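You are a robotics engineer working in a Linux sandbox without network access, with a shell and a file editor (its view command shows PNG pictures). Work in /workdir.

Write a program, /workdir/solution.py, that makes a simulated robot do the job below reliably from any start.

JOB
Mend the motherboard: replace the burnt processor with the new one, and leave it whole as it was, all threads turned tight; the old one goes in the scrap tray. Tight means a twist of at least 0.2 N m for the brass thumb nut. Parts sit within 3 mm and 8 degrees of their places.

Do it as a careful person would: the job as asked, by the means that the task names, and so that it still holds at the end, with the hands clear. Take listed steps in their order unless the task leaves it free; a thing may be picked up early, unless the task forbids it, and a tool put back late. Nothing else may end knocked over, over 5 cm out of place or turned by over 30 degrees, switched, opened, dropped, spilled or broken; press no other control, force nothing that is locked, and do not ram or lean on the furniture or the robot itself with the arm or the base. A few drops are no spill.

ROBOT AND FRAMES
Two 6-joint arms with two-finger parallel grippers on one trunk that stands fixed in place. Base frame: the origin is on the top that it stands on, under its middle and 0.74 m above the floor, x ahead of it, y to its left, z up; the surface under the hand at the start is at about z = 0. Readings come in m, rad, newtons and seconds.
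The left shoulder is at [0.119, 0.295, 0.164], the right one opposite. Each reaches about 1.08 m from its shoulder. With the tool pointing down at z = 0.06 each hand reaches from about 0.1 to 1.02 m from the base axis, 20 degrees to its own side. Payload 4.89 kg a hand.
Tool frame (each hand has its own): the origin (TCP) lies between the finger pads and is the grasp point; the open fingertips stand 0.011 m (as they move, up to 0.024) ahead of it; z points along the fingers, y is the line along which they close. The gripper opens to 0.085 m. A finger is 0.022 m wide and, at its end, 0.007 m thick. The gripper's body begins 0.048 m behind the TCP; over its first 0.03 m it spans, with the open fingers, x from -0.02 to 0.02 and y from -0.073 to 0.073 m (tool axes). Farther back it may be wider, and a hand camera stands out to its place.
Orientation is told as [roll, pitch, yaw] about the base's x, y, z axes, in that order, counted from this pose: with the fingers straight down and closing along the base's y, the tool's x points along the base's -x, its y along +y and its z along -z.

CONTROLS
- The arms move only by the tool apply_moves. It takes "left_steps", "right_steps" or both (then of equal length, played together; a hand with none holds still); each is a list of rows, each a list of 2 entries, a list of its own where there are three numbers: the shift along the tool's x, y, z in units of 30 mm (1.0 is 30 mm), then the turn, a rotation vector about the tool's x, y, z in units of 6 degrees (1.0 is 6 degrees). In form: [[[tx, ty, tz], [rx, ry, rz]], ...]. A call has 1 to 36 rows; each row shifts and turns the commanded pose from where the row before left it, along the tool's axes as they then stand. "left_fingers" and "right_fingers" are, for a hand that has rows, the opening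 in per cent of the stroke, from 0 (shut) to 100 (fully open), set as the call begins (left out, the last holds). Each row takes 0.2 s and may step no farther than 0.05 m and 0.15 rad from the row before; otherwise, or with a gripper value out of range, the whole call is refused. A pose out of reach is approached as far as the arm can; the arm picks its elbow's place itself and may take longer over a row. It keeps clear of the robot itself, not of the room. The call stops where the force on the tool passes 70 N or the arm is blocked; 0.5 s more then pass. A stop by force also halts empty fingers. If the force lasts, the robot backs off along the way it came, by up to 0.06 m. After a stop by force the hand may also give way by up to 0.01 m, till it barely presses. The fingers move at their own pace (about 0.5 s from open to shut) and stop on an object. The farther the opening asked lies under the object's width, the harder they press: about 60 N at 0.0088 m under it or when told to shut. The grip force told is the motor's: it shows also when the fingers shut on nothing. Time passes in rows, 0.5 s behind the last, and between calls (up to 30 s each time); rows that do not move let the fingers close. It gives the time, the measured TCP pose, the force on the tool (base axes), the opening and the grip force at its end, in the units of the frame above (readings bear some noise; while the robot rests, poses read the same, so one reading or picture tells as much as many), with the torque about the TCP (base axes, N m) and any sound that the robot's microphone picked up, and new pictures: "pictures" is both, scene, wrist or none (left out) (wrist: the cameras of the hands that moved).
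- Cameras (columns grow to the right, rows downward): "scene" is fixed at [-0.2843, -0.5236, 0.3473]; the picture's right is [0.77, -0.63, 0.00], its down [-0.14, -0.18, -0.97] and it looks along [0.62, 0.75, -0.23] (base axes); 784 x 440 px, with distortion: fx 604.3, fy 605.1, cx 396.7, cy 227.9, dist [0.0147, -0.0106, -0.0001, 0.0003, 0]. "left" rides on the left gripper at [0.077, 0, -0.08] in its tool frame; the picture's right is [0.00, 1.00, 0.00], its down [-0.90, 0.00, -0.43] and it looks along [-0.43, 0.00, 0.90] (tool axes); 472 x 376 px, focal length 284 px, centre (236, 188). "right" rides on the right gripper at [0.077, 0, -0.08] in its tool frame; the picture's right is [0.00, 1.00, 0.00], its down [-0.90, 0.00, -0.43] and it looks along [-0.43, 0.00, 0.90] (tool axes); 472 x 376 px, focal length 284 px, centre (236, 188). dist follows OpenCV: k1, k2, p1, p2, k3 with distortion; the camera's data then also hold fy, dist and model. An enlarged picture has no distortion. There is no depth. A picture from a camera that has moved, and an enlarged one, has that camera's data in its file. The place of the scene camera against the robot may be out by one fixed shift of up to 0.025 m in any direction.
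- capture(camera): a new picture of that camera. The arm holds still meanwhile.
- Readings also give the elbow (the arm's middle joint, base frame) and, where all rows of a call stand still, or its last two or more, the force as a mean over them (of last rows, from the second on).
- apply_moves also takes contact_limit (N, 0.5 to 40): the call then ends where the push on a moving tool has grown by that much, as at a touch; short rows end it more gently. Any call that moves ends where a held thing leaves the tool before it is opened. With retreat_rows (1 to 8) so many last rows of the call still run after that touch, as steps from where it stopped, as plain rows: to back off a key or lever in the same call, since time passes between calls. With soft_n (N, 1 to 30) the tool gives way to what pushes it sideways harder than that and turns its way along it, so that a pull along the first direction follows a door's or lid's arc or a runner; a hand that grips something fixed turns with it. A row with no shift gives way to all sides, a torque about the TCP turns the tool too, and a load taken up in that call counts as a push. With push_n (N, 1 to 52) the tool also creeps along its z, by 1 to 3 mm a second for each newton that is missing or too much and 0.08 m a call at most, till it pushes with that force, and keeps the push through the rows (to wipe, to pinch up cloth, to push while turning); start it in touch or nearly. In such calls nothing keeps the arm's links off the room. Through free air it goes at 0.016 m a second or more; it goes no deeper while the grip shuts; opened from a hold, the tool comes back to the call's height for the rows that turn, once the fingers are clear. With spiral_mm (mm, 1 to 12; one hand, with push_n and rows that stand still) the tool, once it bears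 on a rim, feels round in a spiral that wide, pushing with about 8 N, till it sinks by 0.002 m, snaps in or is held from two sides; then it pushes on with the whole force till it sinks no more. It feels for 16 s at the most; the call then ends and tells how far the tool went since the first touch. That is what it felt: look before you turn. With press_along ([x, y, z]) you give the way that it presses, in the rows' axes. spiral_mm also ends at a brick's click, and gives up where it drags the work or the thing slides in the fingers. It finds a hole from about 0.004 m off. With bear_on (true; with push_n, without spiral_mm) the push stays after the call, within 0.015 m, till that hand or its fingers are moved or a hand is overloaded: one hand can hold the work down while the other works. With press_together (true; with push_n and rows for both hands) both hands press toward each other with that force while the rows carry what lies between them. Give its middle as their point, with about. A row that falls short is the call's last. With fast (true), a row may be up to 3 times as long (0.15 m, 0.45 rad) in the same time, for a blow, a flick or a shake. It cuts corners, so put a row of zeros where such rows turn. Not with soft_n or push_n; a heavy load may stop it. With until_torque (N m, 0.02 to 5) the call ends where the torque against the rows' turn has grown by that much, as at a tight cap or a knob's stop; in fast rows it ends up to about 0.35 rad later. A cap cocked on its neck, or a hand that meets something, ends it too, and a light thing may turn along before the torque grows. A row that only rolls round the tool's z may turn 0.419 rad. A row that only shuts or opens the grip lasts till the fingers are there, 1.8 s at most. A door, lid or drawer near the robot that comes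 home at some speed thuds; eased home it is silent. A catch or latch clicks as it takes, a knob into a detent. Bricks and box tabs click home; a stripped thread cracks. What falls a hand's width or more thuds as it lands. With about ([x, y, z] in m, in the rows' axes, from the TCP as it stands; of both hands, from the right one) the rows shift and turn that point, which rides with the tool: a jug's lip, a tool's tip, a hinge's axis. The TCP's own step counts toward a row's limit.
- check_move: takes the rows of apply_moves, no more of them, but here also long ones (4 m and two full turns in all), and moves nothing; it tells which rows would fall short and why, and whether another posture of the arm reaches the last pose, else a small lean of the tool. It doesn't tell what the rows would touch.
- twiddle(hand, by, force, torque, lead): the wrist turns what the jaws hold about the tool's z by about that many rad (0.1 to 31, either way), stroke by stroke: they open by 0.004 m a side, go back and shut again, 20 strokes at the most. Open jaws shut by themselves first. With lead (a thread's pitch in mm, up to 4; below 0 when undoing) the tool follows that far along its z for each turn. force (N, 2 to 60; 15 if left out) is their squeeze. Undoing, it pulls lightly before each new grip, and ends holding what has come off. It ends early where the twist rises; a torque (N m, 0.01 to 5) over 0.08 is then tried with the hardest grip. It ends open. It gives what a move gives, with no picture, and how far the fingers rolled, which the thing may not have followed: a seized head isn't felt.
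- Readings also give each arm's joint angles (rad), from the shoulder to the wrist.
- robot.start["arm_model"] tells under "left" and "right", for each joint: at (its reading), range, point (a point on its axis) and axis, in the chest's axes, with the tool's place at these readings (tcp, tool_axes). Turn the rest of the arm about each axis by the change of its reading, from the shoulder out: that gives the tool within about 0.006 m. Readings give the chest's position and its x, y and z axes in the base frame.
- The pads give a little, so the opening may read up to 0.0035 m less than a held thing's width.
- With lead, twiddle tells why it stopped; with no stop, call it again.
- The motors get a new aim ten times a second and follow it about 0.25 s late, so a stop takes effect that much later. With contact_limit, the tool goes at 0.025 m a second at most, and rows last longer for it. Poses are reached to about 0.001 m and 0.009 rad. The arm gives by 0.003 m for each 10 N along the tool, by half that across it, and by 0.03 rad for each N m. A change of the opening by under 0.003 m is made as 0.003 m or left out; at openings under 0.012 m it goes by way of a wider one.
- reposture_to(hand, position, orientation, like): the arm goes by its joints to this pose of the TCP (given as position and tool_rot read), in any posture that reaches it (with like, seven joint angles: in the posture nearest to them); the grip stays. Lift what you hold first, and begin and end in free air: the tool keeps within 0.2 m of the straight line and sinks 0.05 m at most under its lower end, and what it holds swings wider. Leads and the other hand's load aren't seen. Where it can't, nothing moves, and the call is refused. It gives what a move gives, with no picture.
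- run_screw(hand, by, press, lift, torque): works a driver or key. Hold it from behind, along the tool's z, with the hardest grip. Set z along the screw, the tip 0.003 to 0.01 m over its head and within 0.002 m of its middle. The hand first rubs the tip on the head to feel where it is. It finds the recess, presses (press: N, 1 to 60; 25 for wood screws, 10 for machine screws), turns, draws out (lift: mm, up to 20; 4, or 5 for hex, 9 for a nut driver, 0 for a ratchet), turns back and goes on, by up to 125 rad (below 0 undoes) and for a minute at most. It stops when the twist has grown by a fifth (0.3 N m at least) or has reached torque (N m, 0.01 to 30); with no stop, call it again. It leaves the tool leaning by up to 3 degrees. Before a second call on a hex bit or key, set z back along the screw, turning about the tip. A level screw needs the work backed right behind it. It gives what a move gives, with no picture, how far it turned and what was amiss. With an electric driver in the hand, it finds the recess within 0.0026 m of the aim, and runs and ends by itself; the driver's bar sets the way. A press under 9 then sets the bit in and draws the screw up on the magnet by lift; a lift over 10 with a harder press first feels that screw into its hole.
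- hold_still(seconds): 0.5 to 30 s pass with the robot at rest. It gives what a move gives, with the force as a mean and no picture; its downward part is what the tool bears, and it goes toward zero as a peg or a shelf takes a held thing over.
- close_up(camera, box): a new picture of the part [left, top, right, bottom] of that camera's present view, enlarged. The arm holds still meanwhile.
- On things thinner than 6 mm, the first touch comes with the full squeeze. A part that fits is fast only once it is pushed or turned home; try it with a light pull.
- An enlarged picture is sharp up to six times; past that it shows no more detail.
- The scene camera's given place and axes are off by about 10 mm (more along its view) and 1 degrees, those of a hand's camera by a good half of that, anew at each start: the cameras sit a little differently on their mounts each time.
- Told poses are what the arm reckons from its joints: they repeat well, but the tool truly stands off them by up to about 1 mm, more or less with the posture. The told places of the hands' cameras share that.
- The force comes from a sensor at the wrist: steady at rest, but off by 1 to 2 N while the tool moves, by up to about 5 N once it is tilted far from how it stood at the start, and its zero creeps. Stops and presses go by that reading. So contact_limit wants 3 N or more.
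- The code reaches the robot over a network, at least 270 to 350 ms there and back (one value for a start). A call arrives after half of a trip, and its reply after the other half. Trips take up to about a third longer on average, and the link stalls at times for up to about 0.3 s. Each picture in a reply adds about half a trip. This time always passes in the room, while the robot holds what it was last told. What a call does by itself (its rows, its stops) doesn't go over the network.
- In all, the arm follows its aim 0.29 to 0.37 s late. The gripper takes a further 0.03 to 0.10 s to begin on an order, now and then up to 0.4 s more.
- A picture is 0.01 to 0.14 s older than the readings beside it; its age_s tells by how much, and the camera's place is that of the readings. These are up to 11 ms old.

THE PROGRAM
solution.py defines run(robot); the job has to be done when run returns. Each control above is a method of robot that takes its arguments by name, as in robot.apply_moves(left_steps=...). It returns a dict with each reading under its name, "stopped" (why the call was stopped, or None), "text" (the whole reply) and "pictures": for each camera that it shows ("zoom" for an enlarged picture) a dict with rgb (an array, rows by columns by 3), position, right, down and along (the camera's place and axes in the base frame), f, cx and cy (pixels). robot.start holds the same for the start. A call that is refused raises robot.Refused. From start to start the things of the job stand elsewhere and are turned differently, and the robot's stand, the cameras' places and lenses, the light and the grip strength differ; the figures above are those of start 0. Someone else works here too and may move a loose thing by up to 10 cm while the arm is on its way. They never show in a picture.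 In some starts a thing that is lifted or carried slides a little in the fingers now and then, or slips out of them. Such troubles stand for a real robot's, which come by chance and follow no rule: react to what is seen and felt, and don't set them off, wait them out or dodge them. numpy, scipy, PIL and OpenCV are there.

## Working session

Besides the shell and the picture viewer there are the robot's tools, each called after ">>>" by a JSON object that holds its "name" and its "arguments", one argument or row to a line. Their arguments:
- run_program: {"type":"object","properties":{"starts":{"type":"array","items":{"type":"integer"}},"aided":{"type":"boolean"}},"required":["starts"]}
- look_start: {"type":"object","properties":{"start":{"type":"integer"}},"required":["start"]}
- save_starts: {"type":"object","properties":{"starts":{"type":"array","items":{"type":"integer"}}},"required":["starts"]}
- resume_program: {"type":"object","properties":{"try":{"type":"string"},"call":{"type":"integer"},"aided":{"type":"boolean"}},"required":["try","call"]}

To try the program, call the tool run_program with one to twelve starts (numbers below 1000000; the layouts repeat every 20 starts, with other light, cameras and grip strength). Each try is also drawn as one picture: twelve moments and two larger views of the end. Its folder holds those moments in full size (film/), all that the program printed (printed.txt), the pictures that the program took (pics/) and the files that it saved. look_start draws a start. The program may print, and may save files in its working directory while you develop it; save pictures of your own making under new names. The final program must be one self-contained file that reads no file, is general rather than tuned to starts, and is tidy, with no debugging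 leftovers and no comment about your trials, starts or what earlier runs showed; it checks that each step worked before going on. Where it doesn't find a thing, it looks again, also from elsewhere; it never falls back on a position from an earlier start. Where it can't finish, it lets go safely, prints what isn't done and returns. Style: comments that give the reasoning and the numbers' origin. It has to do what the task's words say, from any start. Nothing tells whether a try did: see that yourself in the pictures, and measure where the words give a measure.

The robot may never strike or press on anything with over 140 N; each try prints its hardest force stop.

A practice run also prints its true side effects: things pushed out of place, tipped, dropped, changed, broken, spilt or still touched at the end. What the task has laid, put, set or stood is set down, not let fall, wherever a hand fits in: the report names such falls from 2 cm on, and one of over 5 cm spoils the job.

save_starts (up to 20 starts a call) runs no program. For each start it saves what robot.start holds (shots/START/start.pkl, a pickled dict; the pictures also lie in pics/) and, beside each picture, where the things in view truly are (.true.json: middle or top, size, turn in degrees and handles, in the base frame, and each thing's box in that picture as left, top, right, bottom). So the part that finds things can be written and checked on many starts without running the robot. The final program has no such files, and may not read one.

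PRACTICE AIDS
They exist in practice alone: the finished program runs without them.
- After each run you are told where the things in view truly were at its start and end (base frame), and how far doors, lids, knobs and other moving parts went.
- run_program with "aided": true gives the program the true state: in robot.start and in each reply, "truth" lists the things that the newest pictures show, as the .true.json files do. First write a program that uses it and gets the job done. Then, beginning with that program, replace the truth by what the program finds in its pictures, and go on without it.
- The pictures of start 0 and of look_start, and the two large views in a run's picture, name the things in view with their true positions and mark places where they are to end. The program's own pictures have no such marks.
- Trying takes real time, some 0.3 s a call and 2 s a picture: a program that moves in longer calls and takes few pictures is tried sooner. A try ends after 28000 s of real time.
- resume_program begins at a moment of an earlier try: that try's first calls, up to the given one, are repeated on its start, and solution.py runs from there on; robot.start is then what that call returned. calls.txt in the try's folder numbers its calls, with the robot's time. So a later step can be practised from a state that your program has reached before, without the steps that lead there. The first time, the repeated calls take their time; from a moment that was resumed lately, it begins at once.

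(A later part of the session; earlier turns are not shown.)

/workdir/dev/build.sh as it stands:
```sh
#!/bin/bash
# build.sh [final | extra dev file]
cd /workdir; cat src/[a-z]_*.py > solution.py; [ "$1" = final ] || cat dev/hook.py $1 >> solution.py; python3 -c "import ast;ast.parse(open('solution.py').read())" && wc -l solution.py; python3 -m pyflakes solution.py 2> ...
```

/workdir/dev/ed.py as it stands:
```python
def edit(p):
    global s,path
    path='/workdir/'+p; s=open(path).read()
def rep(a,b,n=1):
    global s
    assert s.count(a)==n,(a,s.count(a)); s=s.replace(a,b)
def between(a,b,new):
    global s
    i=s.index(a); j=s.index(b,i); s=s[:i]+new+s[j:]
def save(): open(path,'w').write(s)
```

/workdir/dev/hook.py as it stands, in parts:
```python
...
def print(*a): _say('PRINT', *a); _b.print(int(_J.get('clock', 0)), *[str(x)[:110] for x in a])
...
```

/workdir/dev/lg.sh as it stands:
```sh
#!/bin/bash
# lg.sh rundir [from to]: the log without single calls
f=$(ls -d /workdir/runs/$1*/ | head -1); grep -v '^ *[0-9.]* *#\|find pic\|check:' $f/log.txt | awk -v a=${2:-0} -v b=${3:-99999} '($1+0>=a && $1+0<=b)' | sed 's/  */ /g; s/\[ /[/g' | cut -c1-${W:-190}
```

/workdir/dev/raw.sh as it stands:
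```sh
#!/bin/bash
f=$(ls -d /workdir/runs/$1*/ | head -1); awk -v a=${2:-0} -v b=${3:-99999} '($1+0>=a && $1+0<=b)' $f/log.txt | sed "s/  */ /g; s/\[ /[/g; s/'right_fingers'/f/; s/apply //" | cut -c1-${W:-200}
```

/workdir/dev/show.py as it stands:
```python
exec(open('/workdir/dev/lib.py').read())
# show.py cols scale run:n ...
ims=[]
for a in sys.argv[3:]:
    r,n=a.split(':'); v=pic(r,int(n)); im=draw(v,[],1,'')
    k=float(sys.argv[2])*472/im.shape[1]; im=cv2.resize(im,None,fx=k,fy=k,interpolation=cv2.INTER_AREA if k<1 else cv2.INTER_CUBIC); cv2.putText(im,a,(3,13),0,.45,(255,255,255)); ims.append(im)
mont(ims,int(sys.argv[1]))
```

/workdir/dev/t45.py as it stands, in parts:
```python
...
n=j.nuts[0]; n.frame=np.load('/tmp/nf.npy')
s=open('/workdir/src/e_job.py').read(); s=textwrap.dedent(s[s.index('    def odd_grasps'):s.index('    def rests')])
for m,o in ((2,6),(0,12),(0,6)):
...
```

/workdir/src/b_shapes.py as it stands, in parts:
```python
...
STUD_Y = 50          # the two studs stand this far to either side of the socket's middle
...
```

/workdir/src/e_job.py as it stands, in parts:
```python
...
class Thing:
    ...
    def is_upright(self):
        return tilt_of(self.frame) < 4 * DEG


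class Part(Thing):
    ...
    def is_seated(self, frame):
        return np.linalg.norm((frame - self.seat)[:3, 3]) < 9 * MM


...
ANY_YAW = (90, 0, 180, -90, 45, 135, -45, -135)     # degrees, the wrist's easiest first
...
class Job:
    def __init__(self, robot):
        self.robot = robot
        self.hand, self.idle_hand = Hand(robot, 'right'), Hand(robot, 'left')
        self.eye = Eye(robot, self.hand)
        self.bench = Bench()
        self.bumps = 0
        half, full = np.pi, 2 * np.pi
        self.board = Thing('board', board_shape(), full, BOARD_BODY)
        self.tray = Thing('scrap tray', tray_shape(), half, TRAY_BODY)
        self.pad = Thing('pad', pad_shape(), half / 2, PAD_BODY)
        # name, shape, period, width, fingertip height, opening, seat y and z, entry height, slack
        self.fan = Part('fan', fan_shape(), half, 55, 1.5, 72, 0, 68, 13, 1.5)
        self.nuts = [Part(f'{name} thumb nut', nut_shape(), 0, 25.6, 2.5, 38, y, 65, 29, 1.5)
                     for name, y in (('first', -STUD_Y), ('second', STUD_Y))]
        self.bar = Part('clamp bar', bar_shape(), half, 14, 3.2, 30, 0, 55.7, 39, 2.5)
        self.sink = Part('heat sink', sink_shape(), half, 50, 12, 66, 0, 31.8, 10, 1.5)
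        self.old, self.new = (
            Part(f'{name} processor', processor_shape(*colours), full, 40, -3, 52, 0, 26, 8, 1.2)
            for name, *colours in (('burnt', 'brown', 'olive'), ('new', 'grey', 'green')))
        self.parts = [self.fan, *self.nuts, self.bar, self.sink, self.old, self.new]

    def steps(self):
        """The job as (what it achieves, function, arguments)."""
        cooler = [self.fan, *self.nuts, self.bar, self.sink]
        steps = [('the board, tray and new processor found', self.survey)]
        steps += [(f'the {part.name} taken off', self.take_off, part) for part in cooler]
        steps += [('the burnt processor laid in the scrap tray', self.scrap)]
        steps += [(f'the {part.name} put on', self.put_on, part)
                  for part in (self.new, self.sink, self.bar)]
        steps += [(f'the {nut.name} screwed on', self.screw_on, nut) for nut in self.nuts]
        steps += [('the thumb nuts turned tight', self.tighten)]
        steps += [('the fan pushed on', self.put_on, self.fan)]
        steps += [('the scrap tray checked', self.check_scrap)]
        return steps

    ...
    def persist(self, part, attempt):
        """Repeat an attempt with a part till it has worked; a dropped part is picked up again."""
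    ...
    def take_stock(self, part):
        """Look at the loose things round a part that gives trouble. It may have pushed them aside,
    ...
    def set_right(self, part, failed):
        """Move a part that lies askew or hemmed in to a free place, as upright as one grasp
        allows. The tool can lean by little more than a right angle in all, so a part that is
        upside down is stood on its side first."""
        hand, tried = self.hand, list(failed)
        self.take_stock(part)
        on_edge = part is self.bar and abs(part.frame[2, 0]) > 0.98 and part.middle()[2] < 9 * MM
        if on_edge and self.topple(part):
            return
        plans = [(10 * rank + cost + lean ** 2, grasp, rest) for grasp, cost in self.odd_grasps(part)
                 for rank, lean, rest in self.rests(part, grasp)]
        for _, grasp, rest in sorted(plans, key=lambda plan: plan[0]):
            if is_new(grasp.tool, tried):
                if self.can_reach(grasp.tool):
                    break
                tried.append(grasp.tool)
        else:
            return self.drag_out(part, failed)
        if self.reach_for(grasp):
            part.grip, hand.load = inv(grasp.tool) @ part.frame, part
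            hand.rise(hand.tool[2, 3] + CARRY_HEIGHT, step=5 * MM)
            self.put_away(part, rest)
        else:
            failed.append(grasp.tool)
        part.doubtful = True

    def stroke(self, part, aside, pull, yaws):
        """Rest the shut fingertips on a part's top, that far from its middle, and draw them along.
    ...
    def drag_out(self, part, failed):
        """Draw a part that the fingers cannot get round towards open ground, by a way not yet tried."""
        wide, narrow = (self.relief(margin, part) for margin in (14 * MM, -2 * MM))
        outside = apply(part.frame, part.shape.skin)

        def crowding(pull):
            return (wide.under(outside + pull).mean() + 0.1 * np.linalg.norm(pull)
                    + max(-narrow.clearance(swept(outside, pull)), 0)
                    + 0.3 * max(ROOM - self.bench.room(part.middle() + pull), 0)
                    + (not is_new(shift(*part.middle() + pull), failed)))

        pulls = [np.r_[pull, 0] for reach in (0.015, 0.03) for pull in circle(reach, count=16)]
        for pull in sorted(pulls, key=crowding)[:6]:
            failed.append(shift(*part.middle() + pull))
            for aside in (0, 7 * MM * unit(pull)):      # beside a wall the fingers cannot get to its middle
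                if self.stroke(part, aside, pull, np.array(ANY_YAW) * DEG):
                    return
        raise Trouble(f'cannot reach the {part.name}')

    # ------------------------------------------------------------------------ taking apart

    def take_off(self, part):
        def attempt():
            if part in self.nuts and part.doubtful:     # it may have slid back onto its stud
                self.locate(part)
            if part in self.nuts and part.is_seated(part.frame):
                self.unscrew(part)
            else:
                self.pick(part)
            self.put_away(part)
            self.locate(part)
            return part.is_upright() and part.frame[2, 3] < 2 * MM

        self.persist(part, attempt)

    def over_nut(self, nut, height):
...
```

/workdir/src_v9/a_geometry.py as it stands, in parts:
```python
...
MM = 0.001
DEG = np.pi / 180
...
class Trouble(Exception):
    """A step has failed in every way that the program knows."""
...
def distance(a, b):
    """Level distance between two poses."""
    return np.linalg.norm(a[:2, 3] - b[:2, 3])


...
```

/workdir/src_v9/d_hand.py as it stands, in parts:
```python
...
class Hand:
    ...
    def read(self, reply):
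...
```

View /workdir/runs/055_start427/film.png

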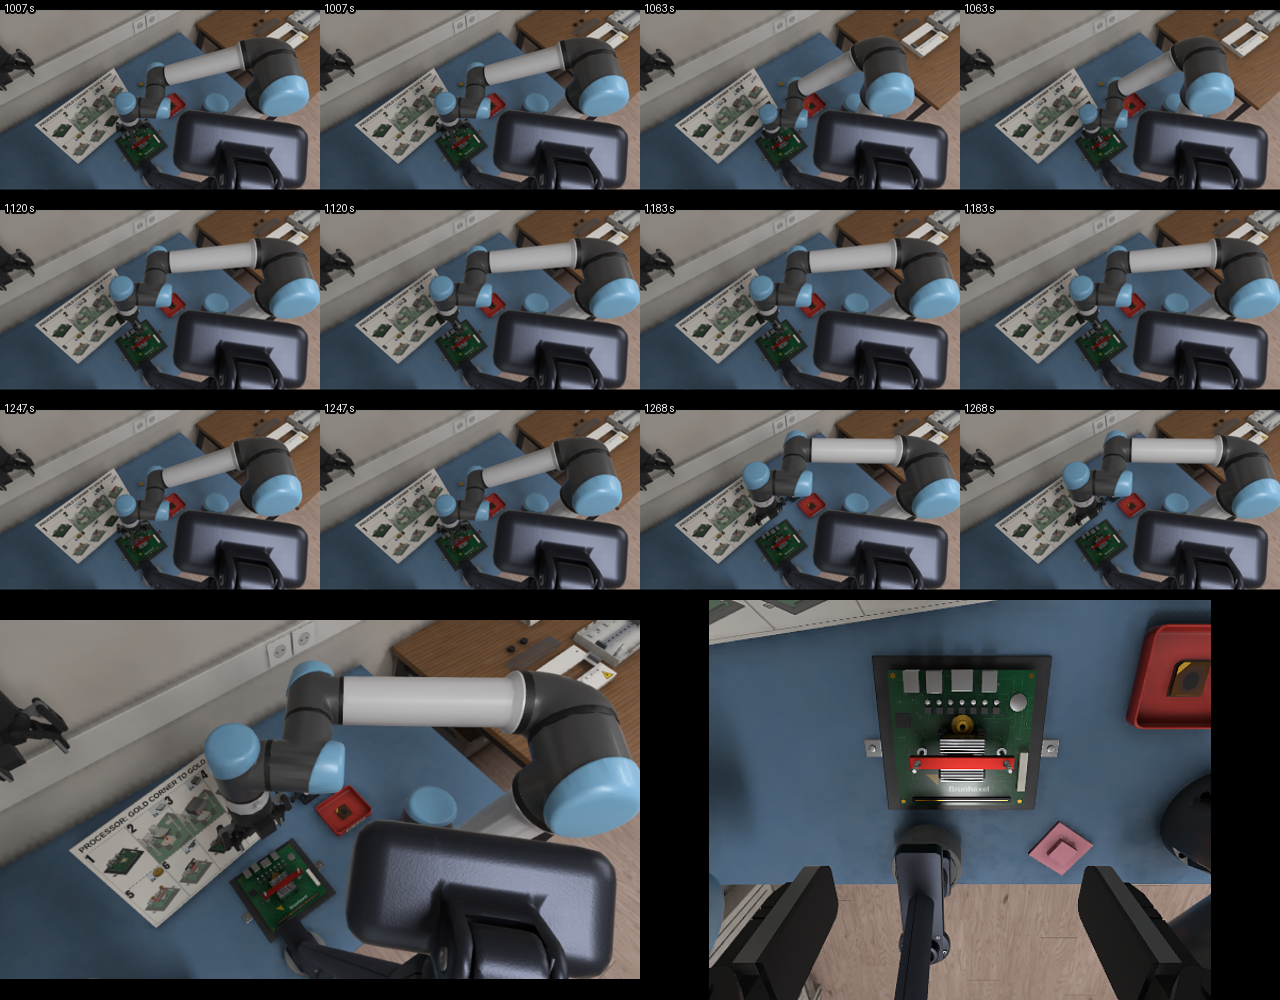

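```bash
cd /workdir && cp -r src src_v10 && python3 - <<'E'
exec(open('dev/ed.py').read())
edit('src/e_job.py')
rep("""        self.parts = [self.fan, *self.nuts, self.bar, self.sink, self.old, self.new]
""","""        self.cooler = [self.fan, *self.nuts, self.bar, self.sink]       # from the top down
        self.parts = [*self.cooler, self.old, self.new]
""")
rep("""        cooler = [self.fan, *self.nuts, self.bar, self.sink]
        steps = [""","""        steps = [""")
rep("""self.take_off, part) for part in cooler]""","""self.take_off, part) for part in self.cooler]""")
rep("""        hand, tried = self.hand, list(failed)
        self.take_stock(part)
""","""        hand, tried = self.hand, list(failed)
        if len(failed) > 2 and self.dig_out(part):
            return
        self.take_stock(part)
""")
rep("""        else:
            return self.drag_out(part, failed)
""","""        else:
            if self.drag_out(part, failed) or self.dig_out(part):
                return
            raise Trouble(f'cannot reach the {part.name}')
""")
rep("""                if self.stroke(part, aside, pull, np.array(ANY_YAW) * DEG):
                    return
        raise Trouble(f'cannot reach the {part.name}')
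""","""                if self.stroke(part, aside, pull, np.array(ANY_YAW) * DEG):
                    return True
        return False

    def dig_out(self, part):
        \"\"\"Free a small part that has fallen beside the cooler by taking that off. Over the new
        processor the cooler is then built up again. False if it is not what is in the way.\"\"\"
        above = [other for other in self.cooler if other is not part and other.is_seated(other.frame)]
        if not above or part is self.fan or distance(part.frame, self.sink.seat) > STUD_Y * MM + 0.03:
            return False
        print(f'Taking the cooler off to get at the {part.name}.')
        for other in (*above, part):
            self.take_off(other)
        if self.new.is_seated(self.new.frame):
            for other in reversed(above):
                (self.screw_on if other in self.nuts else self.put_on)(other)
        return True
""")
rep("""    def take_off(self, part):
        def attempt():
""","""    def take_off(self, part):
        def is_off():
            return not part.doubtful and part.is_upright() and part.frame[2, 3] < 2 * MM

        def attempt():
""")
rep("""            return part.is_upright() and part.frame[2, 3] < 2 * MM

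        self.persist(part, attempt)
""","""            return is_off()

        if not is_off():
            self.persist(part, attempt)
""")
save()
E
grep -n "^def distance" -A4 src/a_geometry.py; grep -n "STUD_Y" src/b_shapes.py | head -3; grep -n "drag_out\|set_right" dev/*.py | head; dev/build.sh dev/auto.py
```

```text
77:def distance(a, b):
78-    """Level distance between two poses."""
79-    return np.linalg.norm(a[:2, 3] - b[:2, 3])
80-
81-
141:STUD_Y = 50          # the two studs stand this far to either side of the socket's middle
159:        shape.solid(circle(13, y=side * STUD_Y, count=12), 55, 80)
185:    *((circle(radius, y=y), top) for y in (-STUD_Y, STUD_Y) for radius, top in ((5.5, 25), (3.2, STUD_TOP))))
dev/flip.py:11:    job.set_right(part, downs); part.lost = False
dev/hook.py:63:for _n in _WRAPPED if '_WRAPPED' in dir() else 'survey calibrate see locate pick note_grip check_grip set_down free_place take_off unscrew scrap offer push_home put_on nut_height set_right take_stock back_off topple drag_out inspect suspects misfit travel screw_on twist_tight tighten withdraw'.split():
dev/t25.py:6:try: j.set_right(j.new,[])
dev/t27.py:11:j.set_right(j.old,[])
dev/t27.py:14:j.set_right(j.new,[])
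dev/t27.py:18:    print(j.usual_grasp(j.new,j.new.frame)); j.set_right(j.new,[])
dev/t43.py:2:trace('drag_out','stroke','reach_for','free_place')
2273 solution.py
```

```bash
cd /workdir && python3 - <<'E'
exec(open('dev/ed.py').read())
edit('src/e_job.py')
between("    def dig_out(self, part):","        print(f'Taking the cooler off","""    def dig_out(self, part):
        \"\"\"Free a nut or the bar that has fallen beside the rest of the cooler by taking that off.
        Over the new processor it is then built up again. False if that is not the trouble.\"\"\"
        above = [other for other in self.cooler if other is not part and other.is_seated(other.frame)]
        beside = distance(part.frame, self.sink.seat) < STUD_Y * MM + part.shape.radius + 0.02
        if not (above and beside and part in (*self.nuts, self.bar)):
            return False
""")
save()
E
dev/build.sh dev/auto.py
```

```text
2274 solution.py
```

>>> {"name": "resume_program", "arguments": {
  "try": "049_start427",
  "call": 588,
  "aided": true
}}

```text
start 427: the program ran to its end; ended at 2491 s after 733 calls; force stops 0; side effects: none; picture: runs/056_start427/film.png
truly, at the start (base frame, m): heat sink middle [0.165, -0.05, 0.044], turned -90.0 degrees; clamp bar middle [0.165, -0.05, 0.06], turned -90.0 degrees; brass thumb nut middle [0.165, 0.0, 0.073], turned -90.0 degrees; brass thumb nut middle [0.165, -0.1, 0.073], turned -90.0 degrees; cooling fan middle [0.165, -0.05, 0.083], turned -90.0 degrees; cooler leaflet middle [0.405, 0.067, 0.133], turned -82.0 degrees; scrap tray middle [0.25, -0.32, 0.013], turned -90.0 degrees
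truly, at the end (base frame, m): heat sink middle [0.165, -0.05, 0.045], turned -90.0 degrees; clamp bar middle [0.164, -0.049, 0.061], turned -90.0 degrees; brass thumb nut middle [0.165, -0.1, 0.072], turned 136.0 degrees; cooling fan middle [0.367, -0.271, 0.015], turned -89.0 degrees; burnt processor middle [0.25, -0.319, 0.007], turned -180.0 degrees; scrap tray inside top [0.25, -0.32, 0.004], turned -90.0 degrees; pink pad middle [0.008, -0.202, 0.008], turned -125.0 degrees; cooler leaflet middle [0.405, 0.074, 0.133], turned -82.0 degrees; scrap tray middle [0.25, -0.32, 0.013], turned -90.0 degrees
0 Looking for the first thumb nut.
1068 Looking for the first thumb nut.
1114 Looking for the first thumb nut.
1168 Looking for the first thumb nut.
1192 Taking the cooler off to get at the first thumb nut.
1267 Looking for the first thumb nut.
1320 Looking for the first thumb nut.
1374 Looking for the first thumb nut.
1428 Looking for the first thumb nut.
1480 Looking for the first thumb nut.
1533 Looking for the first thumb nut.
1589 Looking for the first thumb nut.
1644 Looking for the first thumb nut.
1700 Looking for the first thumb nut.
1755 Looking for the first thumb nut.
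1808 Looking for the first thumb nut.
1865 Looking for the first thumb nut.
1920 Looking for the first thumb nut.
1993 Looking for the first thumb nut.
2082 Looking for the first thumb nut.
2169 Looking for the first thumb nut.
2487 steps done
```

```bash
cd /workdir && W=200 dev/lg.sh "056*427" | grep -v "LOCATE\|PRINT Look\|SUSPECTS\|TAKE_STOCK\|NUT \|MISFIT" | sed -n 14,110p
```

```text
1192.9 INSPECT first thumb nut True at [199. -52. 25.] pic 84 best mid [199. -49.2 26.2] tilt 180 col 0.72 met 0.70 t 8 took mid [199. -49. 26.] tilt 180 T [480 -261 8] y61.0 t0 [199 -50 26] y125.0 t1
1192.9 SET_RIGHT first thumb nut
1192.9 PRINT Taking the cooler off to get at the first thumb nut.
1192.9 TAKE_OFF clamp bar
1192.9 PICK clamp bar
1207.0 SIGHT clamp bar True [163.9 -49. 55.8][0. 0. 0.] T [164 -49 60] y-90.0 t0
1215.3 GRIP clamp bar [164.3 -49.3 55.9][0. -0. -0.1] in tool [-0.1 0.1 28. ] T [164 -49 60] y-90.0 t0
1219.1 FREE_PLACE clamp bar
1219.1 PLACE [160. 130. 0.][0. 0. 44.9]
1219.1 SET_DOWN clamp bar
1233.3 SIGHT clamp bar True [159.6 130.3 0.1][0.1 0. 44.9] T [160 130 5] y-45.0 t0
1233.3 TAKE_OFF heat sink
1233.3 PICK heat sink
1238.2 SIGHT heat sink True [161.1 -49.1 31.8][0. -0. 0.1] T [165 -50 44] y-90.0 t0
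1246.2 GRIP heat sink [164.8 -49.4 32. ][0. 0. 0.3] in tool [0.3 -0. 32.7] T [165 -50 44] y-90.0 t0
1248.8 FREE_PLACE heat sink
1248.8 PLACE [370. -400. 0.][0. 0. 0.3]
1248.8 SET_DOWN heat sink
1267.4 SIGHT heat sink True [369.6 -399.7 0.1][0.1 0. 0.4] T [370 -400 13] y-90.0 t0
1267.4 TAKE_OFF first thumb nut
1267.4 PICK first thumb nut
1294.6 INSPECT first thumb nut True at [199. -51. 25.] pic 145 best mid [198.9 -49.3 21.4] tilt 0 col 0.91 met 0.76 t 7 took mid [199. -49. 21.] tilt 0 T [480 -261 8] y61.0 t0 [199 -50 26] y125.0 t180
1294.6 SET_RIGHT first thumb nut
1294.6 DRAG_OUT first thumb nut
1344.6 INSPECT first thumb nut True at [199. -50. 25.] pic 167 best mid [199. -47.7 25.9] tilt 180 col 0.91 met 0.75 t 8 took mid [199. -48. 26.] tilt 180 T 
1344.6 SET_RIGHT first thumb nut
1357.8 SIGHT clamp bar True [159.7 130.2 0.1][0.1 0. 45. ] T 
1357.8 DRAG_OUT first thumb nut
1400.3 INSPECT first thumb nut True at [199. -54. 25.] pic 193 best mid [199. -51.8 21.3] tilt 0 col 0.92 met 0.76 t 8 took mid [199. -52. 21.] tilt 0 T [480 -261 8] y61.0 t0 [199 -52 26] y130.0 t180
1400.3 SET_RIGHT first thumb nut
1400.3 DRAG_OUT first thumb nut
1455.4 INSPECT first thumb nut True at [197. -54. 25.] pic 215 best mid [197.5 -52.7 21.4] tilt 0 col 0.93 met 0.74 t 8 took mid [197. -53. 21.] tilt 0 T [480 -261 8] y61.0 t0 [197 -53 26] y129.0 t180
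1455.4 SET_RIGHT first thumb nut
1455.4 DRAG_OUT first thumb nut
1508.4 INSPECT first thumb nut True at [199. -58. 25.] pic 237 best mid [198.9 -55.4 26.3] tilt 180 col 0.90 met 0.75 t 7 took mid [199. -55. 26.] tilt 180 T [480 -261 8] y61.0 t0 [199 -56 26] y126.0 
1508.4 SET_RIGHT first thumb nut
1558.7 INSPECT first thumb nut True at [198. -49. 25.] pic 261 best mid [197.6 -47.8 26.1] tilt 180 col 0.91 met 0.72 t 7 took mid [198. -48. 26.] tilt 180 T [480 -261 8] y61.0 t0 [198 -48 26] y128.0 
1558.7 SET_RIGHT first thumb nut
1571.2 SIGHT clamp bar True [159.9 130.2 0.2][0.1 0. 45. ] T [160 130 5] y-45.0 t0
1571.2 DRAG_OUT first thumb nut
1614.6 INSPECT first thumb nut True at [199. -43. 25.] pic 287 best mid [199.3 -42.7 25.9] tilt 180 col 0.94 met 0.73 t 8 took mid [199. -43. 26.] tilt 180 T [480 -261 8] y61.0 t0 [200 -43 26] y128.0 
1614.6 SET_RIGHT first thumb nut
1627.5 SIGHT clamp bar True [159.8 130.2 0.2][0.1 0. 45. ] T [160 130 5] y-45.0 t0
1672.7 INSPECT first thumb nut True at [200. -44. 25.] pic 315 best mid [199.3 -42.8 26.1] tilt 180 col 0.92 met 0.73 t 8 took mid [199. -43. 26.] tilt 180 T 
1672.7 SET_RIGHT first thumb nut
1685.6 SIGHT clamp bar True [159.7 130.3 0.3][0.1 0.1 45. ] T 
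1726.0 INSPECT first thumb nut True at [198. -53. 25.] pic 343 best mid [197.4 -50.8 26.1] tilt 180 col 0.91 met 0.73 t 8 took mid [197. -51. 26.] tilt 180 T [480 -261 8] y61.0 t0 [198 -51 26] y126.0 
1726.0 SET_RIGHT first thumb nut
1726.0 DRAG_OUT first thumb nut
1782.4 INSPECT first thumb nut True at [196. -50. 25.] pic 365 best mid [197.2 -49.1 25.8] tilt 180 col 0.92 met 0.70 t 8 took mid [197. -49. 26.] tilt 180 T [480 -261 8] y61.0 t0 [197 -50 26] y133.0 
1782.4 SET_RIGHT first thumb nut
1782.4 DRAG_OUT first thumb nut
1833.7 INSPECT first thumb nut True at [197. -47. 25.] pic 387 best mid [197.2 -45.9 21.2] tilt 0 col 0.92 met 0.72 t 7 took mid [197. -46. 21.] tilt 0 T [480 -261 8] y61.0 t0 [197 -47 26] y133.0 t180
1833.7 SET_RIGHT first thumb nut
1846.3 SIGHT clamp bar True [159.6 130.3 0.2][0.1 0. 45. ] T [160 130 5] y-45.0 t0
1846.3 DRAG_OUT first thumb nut
1889.1 INSPECT first thumb nut True at [199. -47. 25.] pic 413 best mid [199.3 -45.5 21. ] tilt 0 col 0.91 met 0.76 t 8 took mid [199. -46. 21.] tilt 0 T 
1889.1 SET_RIGHT first thumb nut
1902.6 SIGHT clamp bar True [159.7 130.3 0.3][0.1 0. 44.9] T 
1948.3 INSPECT first thumb nut True at [199. -46. 25.] pic 441 best mid [199.3 -43.1 20.9] tilt 0 col 0.89 met 0.75 t 8 took mid [199. -43. 21.] tilt 0 T 
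1948.3 SET_RIGHT first thumb nut
1961.8 SIGHT clamp bar True [159.7 130.3 0.3][0.1 0. 44.9] T 
1975.2 FREE_PLACE first thumb nut
1975.2 PLACE [460. -350. 15.][86. -158.1 -0. ]
1975.2 SET_DOWN first thumb nut
2022.3 INSPECT first thumb nut True at [460. -350. -0.] pic 476 best mid [460.4 -349.4 2.8] tilt 0 col 1.00 met 0.77 t 9 took mid [460. -349. 8.] tilt 180 T 
2022.3 SET_RIGHT first thumb nut
2039.4 SIGHT fan True [366.6 -270.5 -0.2][-0.1 0. 1.1] T 
2044.0 SIGHT second thumb nut True [480. -260.3 0.1][0. 0. -0.] T 
2048.9 SIGHT heat sink True [369.4 -399.6 0.2][0.1 0. 0.3] T 
2067.4 FREE_PLACE first thumb nut
2067.4 PLACE [466.9 -356.8 15.5][24.6 113.8 113.8]
2067.4 SET_DOWN first thumb nut
2104.5 INSPECT first thumb nut True at [469. -348. -0.] pic 521 best mid [469.7 -348.9 13.2] tilt 90 col 0.93 met 0.88 t 8 took mid [470. -349. 13.] tilt 90 T [480 -261 8] y61.0 t0 [470 -350 13] y156.
2104.5 SET_RIGHT first thumb nut
2120.9 SIGHT fan True [366.5 -270.8 -0.2][-0.1 0. 1.1] T [367 -271 15] y-89.0 t0
2125.5 SIGHT second thumb nut True [479.9 -260.3 0.2][0. 0. -0.] T [480 -261 8] y61.0 t0 [470 -350 13] y156.0 t90
2130.4 SIGHT heat sink True [369.4 -399.9 0.3][0.1 0. 0.3] T [370 -400 13] y-90.0 t0
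2149.9 FREE_PLACE first thumb nut
2149.9 PLACE [470. -440. 5.][0. 0. -24.8]
2149.9 SET_DOWN first thumb nut
2197.6 INSPECT first thumb nut True at [470. -439. -0.] pic 567 best mid [469.9 -439.8 7.8] tilt 0 col 1.00 met 0.88 t 8 took mid [470. -440. 8.] tilt 0 T [480 -261 8] y61.0 t0 [470 -440 8] y-68.0 t0
2222.6 GRIP first thumb nut [470.3 -439.7 0.1][0. -0. -0.2] in tool [-0.3 0.1 26.6] T [480 -261 8] y61.0 t0 [470 -440 8] y-68.0 t0
2224.9 FREE_PLACE first thumb nut
2224.9 PLACE [470. -440. 0.][0. 0. -0.2]
2224.9 SET_DOWN first thumb nut
2235.4 SIGHT first thumb nut True [470.2 -439.3 0. ][0. -0. -0.2] T [480 -261 8] y61.0 t0 [470 -440 8] y-68.0 t0
2235.4 PUT_ON heat sink
2235.4 PICK heat sink
2240.0 SIGHT heat sink True [369.3 -399.9 0.3][0.1 0. 0.4] T [370 -400 13] y-90.0 t0
2247.8 GRIP heat sink [370. -399.6 0.4][-0. 0. 0.7] in tool [-0.7 -0.1 33.2] T [370 -400 13] y-89.0 t0
2250.3 OFFER heat sink
2260.2 HELD heat sink change [-0.1 0.2 0. ][0.3 -0.1 -0. ] middle [164.8 -49.6 64.8][0.4 -0.1 0.1] T [165 -50 64] y-90.0 t0
2269.5 HELD heat sink change [0.4 -0.1 -0.1][0.1 0. -0.1] middle [165.1 -49.5 45. ][0.1 0. 0.1] T [165 -50 45] y-90.0 t0
2282.7 PUT_ON clamp bar
2282.7 PICK clamp bar
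2291.2 SIGHT clamp bar True [159.8 130.2 0.3][0.1 0. 45. ] T [160 130 5] y-45.0 t0
```

```bash
cd /workdir && sed -n 135,345p src/b_shapes.py; python3 dev/show.py 3 0.6 "056*427:145" "056*427:167" "056*427:163" 2>&1 | tail -2
```

```text
    def corners(self, margin=0.0):
        return lattice(*zip(self.low - [margin, margin, 0], self.high + [margin, margin, 0]))


# The sizes below are measured on the parts, in rectified close-ups.
STUD_Y = 50          # the two studs stand this far to either side of the socket's middle
STUD_TOP, PCB_TOP, SOCKET_FOOT = 94, 18.6, 20.5
GOLD_MARK = np.array([[-30.5, 30.5], [-30.5, 47.5], [-47.5, 30.5]])


def board_shape():
    """The bolted board with its cooler on. The origin lies on the bench under the socket."""
    shape = Shape(4)
    shape.edge(rectangle(-90, 110, -105, 105), 3.9)                     # base plate
    shape.edge(rectangle(-75, 95.1, -85.1, 85.1), PCB_TOP)
    shape.edge(GOLD_MARK, PCB_TOP, step=2)
    shape.edge(rectangle(-50, 2, -82.2, -72.1), 30)                     # white connector
    shape.edge(circle(9.3), 80.1)                                       # the fan's hub
    shape.solid(rectangle(-75, 95, -85, 85), 17, PCB_TOP)
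    shape.solid(rectangle(-50, 2, -82.2, -72.1), PCB_TOP, 30)
    shape.solid(rectangle(72, 97, -50, 75), PCB_TOP, 38)                # ports
    shape.solid(box(27.5, 27.5), PCB_TOP, 80)
    for side in (-1, 1):
        shape.solid(circle(13, y=side * STUD_Y, count=12), 55, 80)
        shape.solid(rectangle(-8, 8, *sorted((side * 26, side * 57))), 55, 98)
    shape.paint('green', lattice([-55, -38, 30, 85], [-62, 62, 75]), PCB_TOP)
    shape.paint('bench', along(rectangle(-110, 130, -135, 135), 60)[0], 0, 0.5)
    shape.paint('dark', lattice([-22, 22], [-22, 22]), 80, 0.5)
    shape.paint('light', circle(4, count=4), 80, 0.5)
    shape.paint('light', lattice([-42, -24, -6], [-77]), 30, 0.5)
    shape.paint('gold', [GOLD_MARK.mean(0)], PCB_TOP, 0.2)
    return shape.finished()


def body(*blocks):
    """A shape that is only kept clear of, from (outline, height) pairs."""
    shape = Shape(0)
    for outline, height in blocks:
        shape.solid(outline, 0, height)
    return shape


BOARD_BODY = body(
    (rectangle(-90, 110, -105, 105), 4), (box(10, 125), 9),                     # plate, bolts
    (rectangle(-75, 95, -85, 85), PCB_TOP), (rectangle(-69, -61, -64, 64), 27),     # board, slot
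    (rectangle(-50, 2, -82, -72), 30), (rectangle(46, 65, -44, 44), 27),        # connector, capacitors
    (circle(10.5, 60, -68), 23), (rectangle(72, 97, -40, 72), 48),              # cell, ports
    (box(19, 19), 26), *((box(4.5, 4.5) + corner, 30) for corner in box(19, 19)),   # socket, its guides
    *((box(5.3, 5.3) + corner, 40) for corner in box(23.3, 23.3)),              # the heat sink's guides
    *((circle(radius, y=y), top) for y in (-STUD_Y, STUD_Y) for radius, top in ((5.5, 25), (3.2, STUD_TOP))))
TRAY_BODY = body((box(65, 55), 4), *((rectangle(*wall), 26) for wall in (
    (-65, -61, -55, 55), (61, 65, -55, 55), (-65, 65, -55, -51), (-65, 65, 51, 55))))
PAD_BODY = body((box(35, 35), 3), (box(14, 14), 16))


def fan_shape():
    shape = Shape(3)
    shape.block(box(27.5, 27.5), 0, 12)
    shape.edge(circle(9.3, count=48), 12.1)                             # the hub's white label
    for side in (-1, 1):
        arm = np.r_[[[-7, 30.5], [7, 30.5]], circle(7, y=STUD_Y, count=20)[:10]] * side
        shape.solid(arm, 14, 30)
        shape.edge(arm, 30, step=2)
        shape.solid(rectangle(-8, 8, *sorted((side * 26, side * 30.5))), 0, 30)
        shape.paint('dark', lattice([-4, 4], side * np.array([33, 42, 52])), 30, 0.5)
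    shape.paint('light', np.r_[circle(7, count=6), [[0, 0]]], 12)
    shape.paint('dark', np.r_[lattice([-24, 24], [-24, -18, 18, 24]), circle(10.5, count=8)], 12)
    shape.paint('dark', lattice([-16, 16], [-52, -42, 42, 52]), 14, -0.5, facing=0)
    shape.paint('dark', np.r_[lattice([-24, 24], [-24, -18, 18, 24]), lattice([0], [-56, 0, 56])], 0,
                facing=-Z)
    shape.paint_sides('dark', box(27.5, 27.5), [6], 12)
    shape.pinch([(0, 0, 6)], X, 55)
    shape.pinch([(-21, 0, 6), (21, 0, 6)], Y, 55)                       # beside the arms
    shape.stands([X], 55)
    return shape.finished()


def nut_shape():
    shape = Shape(1.5)
    shape.block(circle(12.8, count=48), 5, 15)                          # mean of the flutes
    shape.solid(circle(6.4), 0, 5)
    shape.edge(circle(6.4), 0)
    for z in (0, 15):
        shape.edge(circle(3.2, count=16), z)
    shape.paint('gold', np.r_[circle(11, count=12), circle(6, count=6)], 15)
    shape.paint('gold', circle(11, count=12), 5, facing=-Z)
    shape.paint_sides('gold', circle(12.8), [7, 13], 4)
    shape.paint_sides('gold', circle(6.4, count=12), [2], 4)
    shape.surround('gold', circle(16, count=12), 15, 10)
    across = [turn(z=angle)[:3, 0] for angle in np.arange(8) * np.pi / 8]
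    for line in across:
        shape.pinch([(0, 0, 10)], line, 25.6)
        shape.pinch([(0, 0, 2.5)], line, 12.8)                          # upside down in a tight spot
    shape.pinch([(0, 0, 7.5)], Z, 15)
    shape.stands(across, 0)
    return shape.finished()


def bar_shape():
    shape = Shape(4)
    shape.solid(box(7, 59), 0, 10)
    shape.edge(box(7, 59), 0)
    shape.edge(box(6.8, 58.8), 10, step=2.5)                            # inside its chamfer
    for z, facing in ((10, Z), (0, -Z)):
        shape.paint('red', lattice([-4.5, 4.5], span(56, 14)), z, facing=facing)
        for side in (-1, 1):
            shape.edge(circle(3.9, y=side * STUD_Y, count=20), z)
    shape.paint_sides('red', box(7, 59), [5], 14)
    shape.surround('red', box(11, 63), 10, 12)
    for line, width in ((X, 14), (Z, 10)):
        shape.pinch(lattice([0], [0, -40, 40], [5]), line, width)
    shape.stands([X], 40)
    shape.downs[1] = (Z, 0)         # its top and its foot are alike
    del shape.ways_up[1]
    return shape.finished()


def sink_shape():
    shape = Shape(10)
    shape.solid(box(25, 25), 0, 3)
    shape.edge(box(25, 25), 0, step=4)
    fins = np.linspace(-24.2, 24.2, 15)
    for x in fins:
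        top = 24 if abs(x) < 8 else 26                                  # the groove for the bar
        fin = rectangle(x - 0.8, x + 0.8, -25, 25)
        shape.solid(fin, 0, top)
        shape.edge(fin, top)
        for corner in fin[[0, 2]]:
            shape.upright_edge(*corner, 3, top)
        shape.paint('light', lattice([x], [-22, 0, 22]), top, 0.5 / len(fins))
    shape.paint('grey', lattice(span(21, 7), span(21, 7)), 25)
    shape.paint('light', lattice(span(21, 14), span(21, 14)), 0, facing=-Z)
    shape.paint_sides('grey', box(25, 25), [5, 21], 12)
    shape.surround('grey', box(29, 29), 26, 12)
    for line in (X, Y):
        shape.pinch([(0, 0, 13)], line, 50)
    shape.stands([X, Y], 40)
    return shape.finished()


def processor_shape(colour, underside):
    """The cut, gold corner is at (-x, +y), as it is in the socket."""
    def cut_square(half, cut):
        return np.array([[-half, -half], [half, -half], [half, half],
                         [cut - half, half], [-half, half - cut]])

    shape = Shape(2)
    shape.block(cut_square(20, 5.5), 0, 2)
    shape.solid(cut_square(18.7, 4.7), 2, 6)
    shape.edge(cut_square(18.7, 4.7), 6)
    shape.edge(np.array([[-18.6, 5.2], [-5.2, 18.6]]), 6)
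    band = np.array([[-16, 11], [-13.5, 13.5], [-11, 16]])
    shape.paint('gold', band, 6, 0.5)
    shape.paint(colour, along(box(16, 16), 8)[0][:10], 6)
    shape.paint(colour, lattice([-15.5], [-10, -2]), 6, 0.2)
    shape.paint(underside, lattice(span(16, 16), span(16, 16)), 0, facing=-Z)
    shape.surround(colour, box(24, 24), 6, 12, 0.7)
    shape.paint(underside, along(box(24, 24), 12)[0], 0, -0.7, facing=-Z)
    for line in (X, Y):
        shape.pinch([(0, 0, 2)], line, 40)
    shape.stands([], 80)
    return shape.finished()


def tray_shape():
    shape = Shape(5)
    shape.edge(rounded(-65, 65, -55, 55, 12), 26)
    shape.edge(rounded(-65, 65, -55, 55, 12), 0)
    shape.solid(rounded(-65, 65, -55, 55, 12), 0, 26)
    shape.paint('red', along(box(58, 48), 16)[0], 26)
    shape.surround('red', box(73, 63), 26, 16)
    return shape.finished()


def pad_shape():
    """The pink pad on which the new processor waits."""
    shape = Shape(5)
    shape.solid(box(35, 35), 0, 3)
    shape.solid(box(20, 20), 3, 22)
    shape.edge(box(35, 35), 3)
    shape.paint('pink', along(box(30, 30), 12)[0], 3)
    shape.surround('pink', box(42, 42), 3, 16)
    return shape.finished()


def finger_solids(gap):
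    """The fingers and their links in the tool's frame, a little oversize."""
    inner, tip = gap / 2 / MM, tip_lead(gap) / MM
    solids = []
    for side in (-1, 1):
        for width, y0, y1, z in ((12, inner - 0.3, inner + 10, tip + 1),
                                 (16, inner + 5, inner + 60, tip - 12),
                                 (20, max(0.8 * inner, 7), 70, tip - 51)):
            solids.append(prism(rectangle(-width, width, *sorted((side * y0, side * y1))), -60, z))
    return solids


def hand_skin(gap):
    """Points on the outside of the fingers, gripper, camera and flange, in the tool's frame."""
    inner, tip = gap / 2 / MM, tip_lead(gap) / MM
    finger = np.r_[lattice(span(11, 5.5), inner + np.array([0, 3.7, 7.5]), [tip]),
                   lattice([-11, 11], [inner, inner + 8], tip - np.array([6, 12, 20])),
                   lattice([-12, 0, 12], [inner, inner + 13], [tip - 30]),
                   lattice(span(19, 9.5), inner + np.array([0, 15, 30]), [tip - 45]),
                   lattice(span(20, 10), np.arange(0, 74, 12), [-48])]
    camera = np.array([[x, y, z] for y in span(24, 12)
                       for x, z in ((56, -84), (70, -78), (84, -72), (98, -66), (110, -92))])
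    rings = [np.c_[circle(radius, count=20), np.full(20, z)]
             for radius, z in ((40, -78), (40, -130), (48, -190))]
    return np.concatenate([finger, finger * [1, -1, 1], camera, *rings]) * MM
```

View /workdir/pics/m.png

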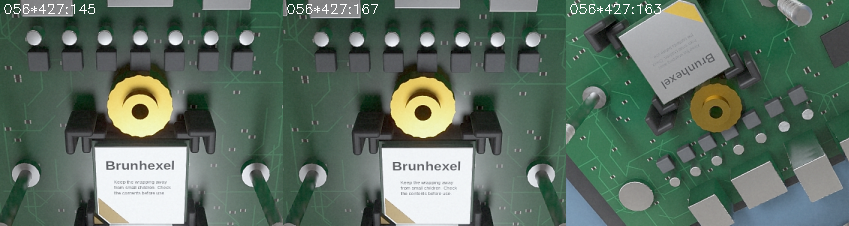

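```bash
cd /workdir && W=220 dev/raw.sh "056*427" 1508 1536 | cut -c1-220; W=220 dev/raw.sh "056*427" 1627 1646;  W=220 dev/raw.sh "056*427" 1685 1702; cat dev/state.py
```

```text
1508.4 #236 35 {f: 100.0} [199.3 -57.5 140.5] [0.4 -0.2 179.8] F [0.6, -0.8, -0.2] Mz 0.01 gap 85.2 0.1 
1508.4 #237 close_up [151, 107, 313, 236] 
1508.4 INSPECT first thumb nut True at [199. -58. 25.] pic 237 best mid [198.9 -55.4 26.3] tilt 180 col 0.90 met 0.75 t 7 took mid [199. -55. 26.] tilt 180 T [480 -261 8] y61.0 t0 [199 -56 26] y126.0 t180
1508.4 SET_RIGHT first thumb nut
1508.4 TAKE_STOCK first thumb nut
1524.7 #240 30 {f: 29.2} [207.7 -52.9 90.9] [0.5 -0.1 14.3] F [-0.2, -1.5, 1.3] Mz 0.04 gap 25.2 0.1 
1526.0 #241 2 [207. -53.5 80.5] [-0.2 0. 13.8] F [1.1, -1.9, 0.6] Mz 0.03 gap 25.2 0.0 
1528.2 #242 6 {'contact_limit': 5} [208.8 -53.5 55.7] [-0.2 0. 13.8] F [0.7, -1.4, 0.4] Mz 0.04 gap 25.2 0.1 
1530.3 #243 1 {f: 3.3} [208.7 -53. 56.8] [-0.2 0.1 13.8] F [0.2, -1.6, 4.2] Mz 0.02 gap 0.0 48.8 
1531.7 #244 1 {f: 29.2} [208.7 -53.1 56.5] [-0.1 0.2 13.8] F [0.6, -1.8, 4.0] Mz 0.03 gap 24.8 0.1 
1533.2 #245 3 [207.1 -53.7 89.6] [0.2 -0.2 13.8] F [0.7, -2.1, -0.1] Mz 0.03 gap 24.8 0.1 
1533.2 LOCATE first thumb nut
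1533.2 PRINT Looking for the first thumb nut.
1627.5 #290 14 {f: 100.0} [160.1 130. 97.5] [0. -0.2 134.8] F [1.4, -2.1, 0.4] Mz 0.06 gap 84.8 0.1 
1627.5 #291 close_up [90, 48, 376, 276] 
1627.5 find pic 291 [159.8 130.2 0.2][0.1 0. 45. ] col 1.00 met 0.92 t 0.2
1627.5 SIGHT clamp bar True [159.8 130.2 0.2][0.1 0. 45. ] T [160 130 5] y-45.0 t0
1636.4 #294 28 {f: 29.2} [208.1 -45.3 90.5] [0.1 0.1 -17.4] F [0.0, -1.9, 1.5] Mz 0.02 gap 24.8 0.1 
1637.7 #295 2 [208.2 -45.1 80.3] [0.1 0.1 -17.9] F [0.9, -1.7, 0.9] Mz 0.03 gap 24.8 0.0 
1640.1 #296 7 {'contact_limit': 5} [208.1 -46. 55.5] [0. -0.4 -17.9] F [0.8, -2.0, 0.9] Mz 0.03 gap 24.8 0.1 
1641.5 #297 1 {f: 3.3} [208.1 -45.7 57.2] [-0.1 -0.3 -17.9] F [-1.7, -3.5, 10.3] Mz 0.05 gap 2.0 1.2 
1643.4 #298 1 {f: 29.2} [207.9 -45.8 57.3] [-0.1 -0.3 -17.9] F [1.0, -2.0, 1.0] Mz 0.02 gap 24.8 0.1 
1644.9 #299 3 [208. -45.5 87.9] [-0.1 -0.3 -17.9] F [1.3, -2.0, 0.3] Mz 0.03 gap 24.8 0.0 
1644.9 LOCATE first thumb nut
1644.9 PRINT Looking for the first thumb nut.
1685.6 #318 15 {f: 100.0} [159. 129.9 97.4] [0.1 -0.1 135.4] F [0.0, -2.2, 0.5] Mz 0.04 gap 84.8 0.1 
1685.6 #319 close_up [89, 46, 376, 276] 
1685.6 find pic 319 [159.7 130.3 0.3][0.1 0.1 45. ] col 1.00 met 0.91 t 0.2
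1685.6 SIGHT clamp bar True [159.7 130.3 0.3][0.1 0.1 45. ] T 
1691.9 #322 15 {f: 29.2} [207.6 -45.3 90.8] [0.1 0.2 162.9] F [0.1, -2.2, 0.6] Mz 0.04 gap 24.5 0.1 
1693.3 #323 2 [207.6 -45.4 80.1] [0.1 0.2 162.9] F [0.0, -1.9, 0.4] Mz 0.07 gap 24.5 0.1 
1695.5 #324 6 {'contact_limit': 5} [207.9 -45.1 56. ] [-0.1 -0.3 163.4] F [0.0, -1.9, 1.3] Mz 0.03 gap 24.5 0.1 
1697.5 #325 1 {f: 3.3} [207.9 -45.2 57. ] [-0.4 -0.2 163.4] F [-0.1, -1.2, 5.2] Mz 0.04 gap 2.0 0.3 
1698.9 #326 1 {f: 29.2} [208. -45.1 56.7] [-0.4 -0.2 163.4] F [0.6, -0.8, 3.8] Mz 0.02 gap 24.8 0.2 
1700.5 #327 3 [207.5 -45.4 89.9] [0.3 0.1 163.4] F [0.3, -1.0, 0.2] Mz 0.0 gap 25.2 0.0 
1700.5 LOCATE first thumb nut
1700.5 PRINT Looking for the first thumb nut.
"""a Job on a fake robot with a run's bench map"""
import os,sys,pickle,glob,time
exec(''.join(open(f).read() for f in sorted(glob.glob('/workdir/src/[a-z]_*.py'))))
np.set_printoptions(precision=3,suppress=True,linewidth=170)
def six(T): return '%s %s'%(np.round(T[:3,3]*1e3,1),np.round(rotation_vector(T)/DEG,1))
class R:
    Refused=KeyError
    def __init__(s,k):
        st=pickle.load(open('/workdir/shots/%d/start.pkl'%(k%20),'rb'))
        s.start=st; s.rep=dict(st); s.T={k:pose(Rotation.from_euler('xyz',st[k+'_tool_rot']).as_matrix(),st[k+'_position'])@DOWN for k in ('left','right')}; s.t=0; s.log=[]
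    def apply_moves(s,**k):
        for side in ('left','right'):
            rows=k.get(side+'_steps',[]); assert len(rows)<=36
            for a,b in rows:
                s.T[side]=s.T[side]@twist(np.r_[np.array(a)*.03,np.array(b)*6*DEG])
            s.rep[side+'_position']=s.T[side][:3,3]; s.rep[side+'_tool_rot']=Rotation.from_matrix((s.T[side]@DOWN)[:3,:3]).as_euler('xyz')
            x,y=apply(s.T[side],[0,0,-.242])[:2]-[.06,-.42]
            if side=='right': s.rep['right_joint angles']=[0]*6+[wrap(np.arctan2(y,x)-np.arcsin(min(.134/np.hypot(x,y),1))-yaw_of(s.T[side]@DOWN))]
            if side+'_fingers' in k: s.rep[side+'_finger_gap']=k[side+'_fingers']*.00085+getattr(s,'squeeze',0)
        return dict(s.rep,stopped=None,text='')
    def check_move(s,**k): return dict(text='every row is in reach')
_close=Job.close_on
def _close2(self,w,sq=HARD_GRIP): self.robot.squeeze=min(sq,w); r=_close(self,w,sq); return r
Job.close_on=_close2
_rel=Hand.release
def _rel2(self,g): self.robot.squeeze=0; _rel(self,g)
Hand.release=_rel2
def F(x,y,z=0,yaw=0): return shift(x*MM,y*MM,z*MM)@turn(z=yaw*DEG)
def job(run,tray,pad,**frames):
    d=glob.glob('/workdir/runs/%s*/'%run)[0]; r=R(int(run.split('start')[1])); j=Job(r)
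    j.board.frame=np.load(d+'cal.npz')['b']; j.tray.frame=tray; j.pad.frame=pad
    j.bench.bare=cv2.imread(d+'map.png')[...,0].ravel()>0; j.bench.finish((j.board,j.tray,j.pad))
    for p in j.parts: p.seat=p.frame=j.board.frame@p.in_board
    j.new.frame=pad@shift(z=.016)
    for n,f in frames.items(): (j.nuts[int(n[-1])] if n.startswith('nut') else getattr(j,n)).frame=f
    r.T['left']=upright(.45,.2,.5,0); j.idle_hand.play([STILL]); put(j,upright(.3,-.2,.2,90*DEG)); return j
def put(j,T): j.robot.T['right']=T; j.hand.play([STILL])
def trace(*names):
    for n in names:
        def mk(n,f):
            def g(self,*a,**k):
                t=time.process_time(); r=f(self,*a,**k)
                show=lambda x: six(x) if isinstance(x,np.ndarray) and x.shape==(4,4) else six(x.tool@DOWN)+' w%.0f'%(x.width*1e3) if isinstance(x,Grasp) else getattr(x,'name',x)
                print('  ',n,*[show(x) for x in a if not isinstance(x,list)],'->',show(r),'%.1fs'%(time.process_time()-t)); return r
            return g
        setattr(Job,n,mk(n,getattr(Job,n)))
```

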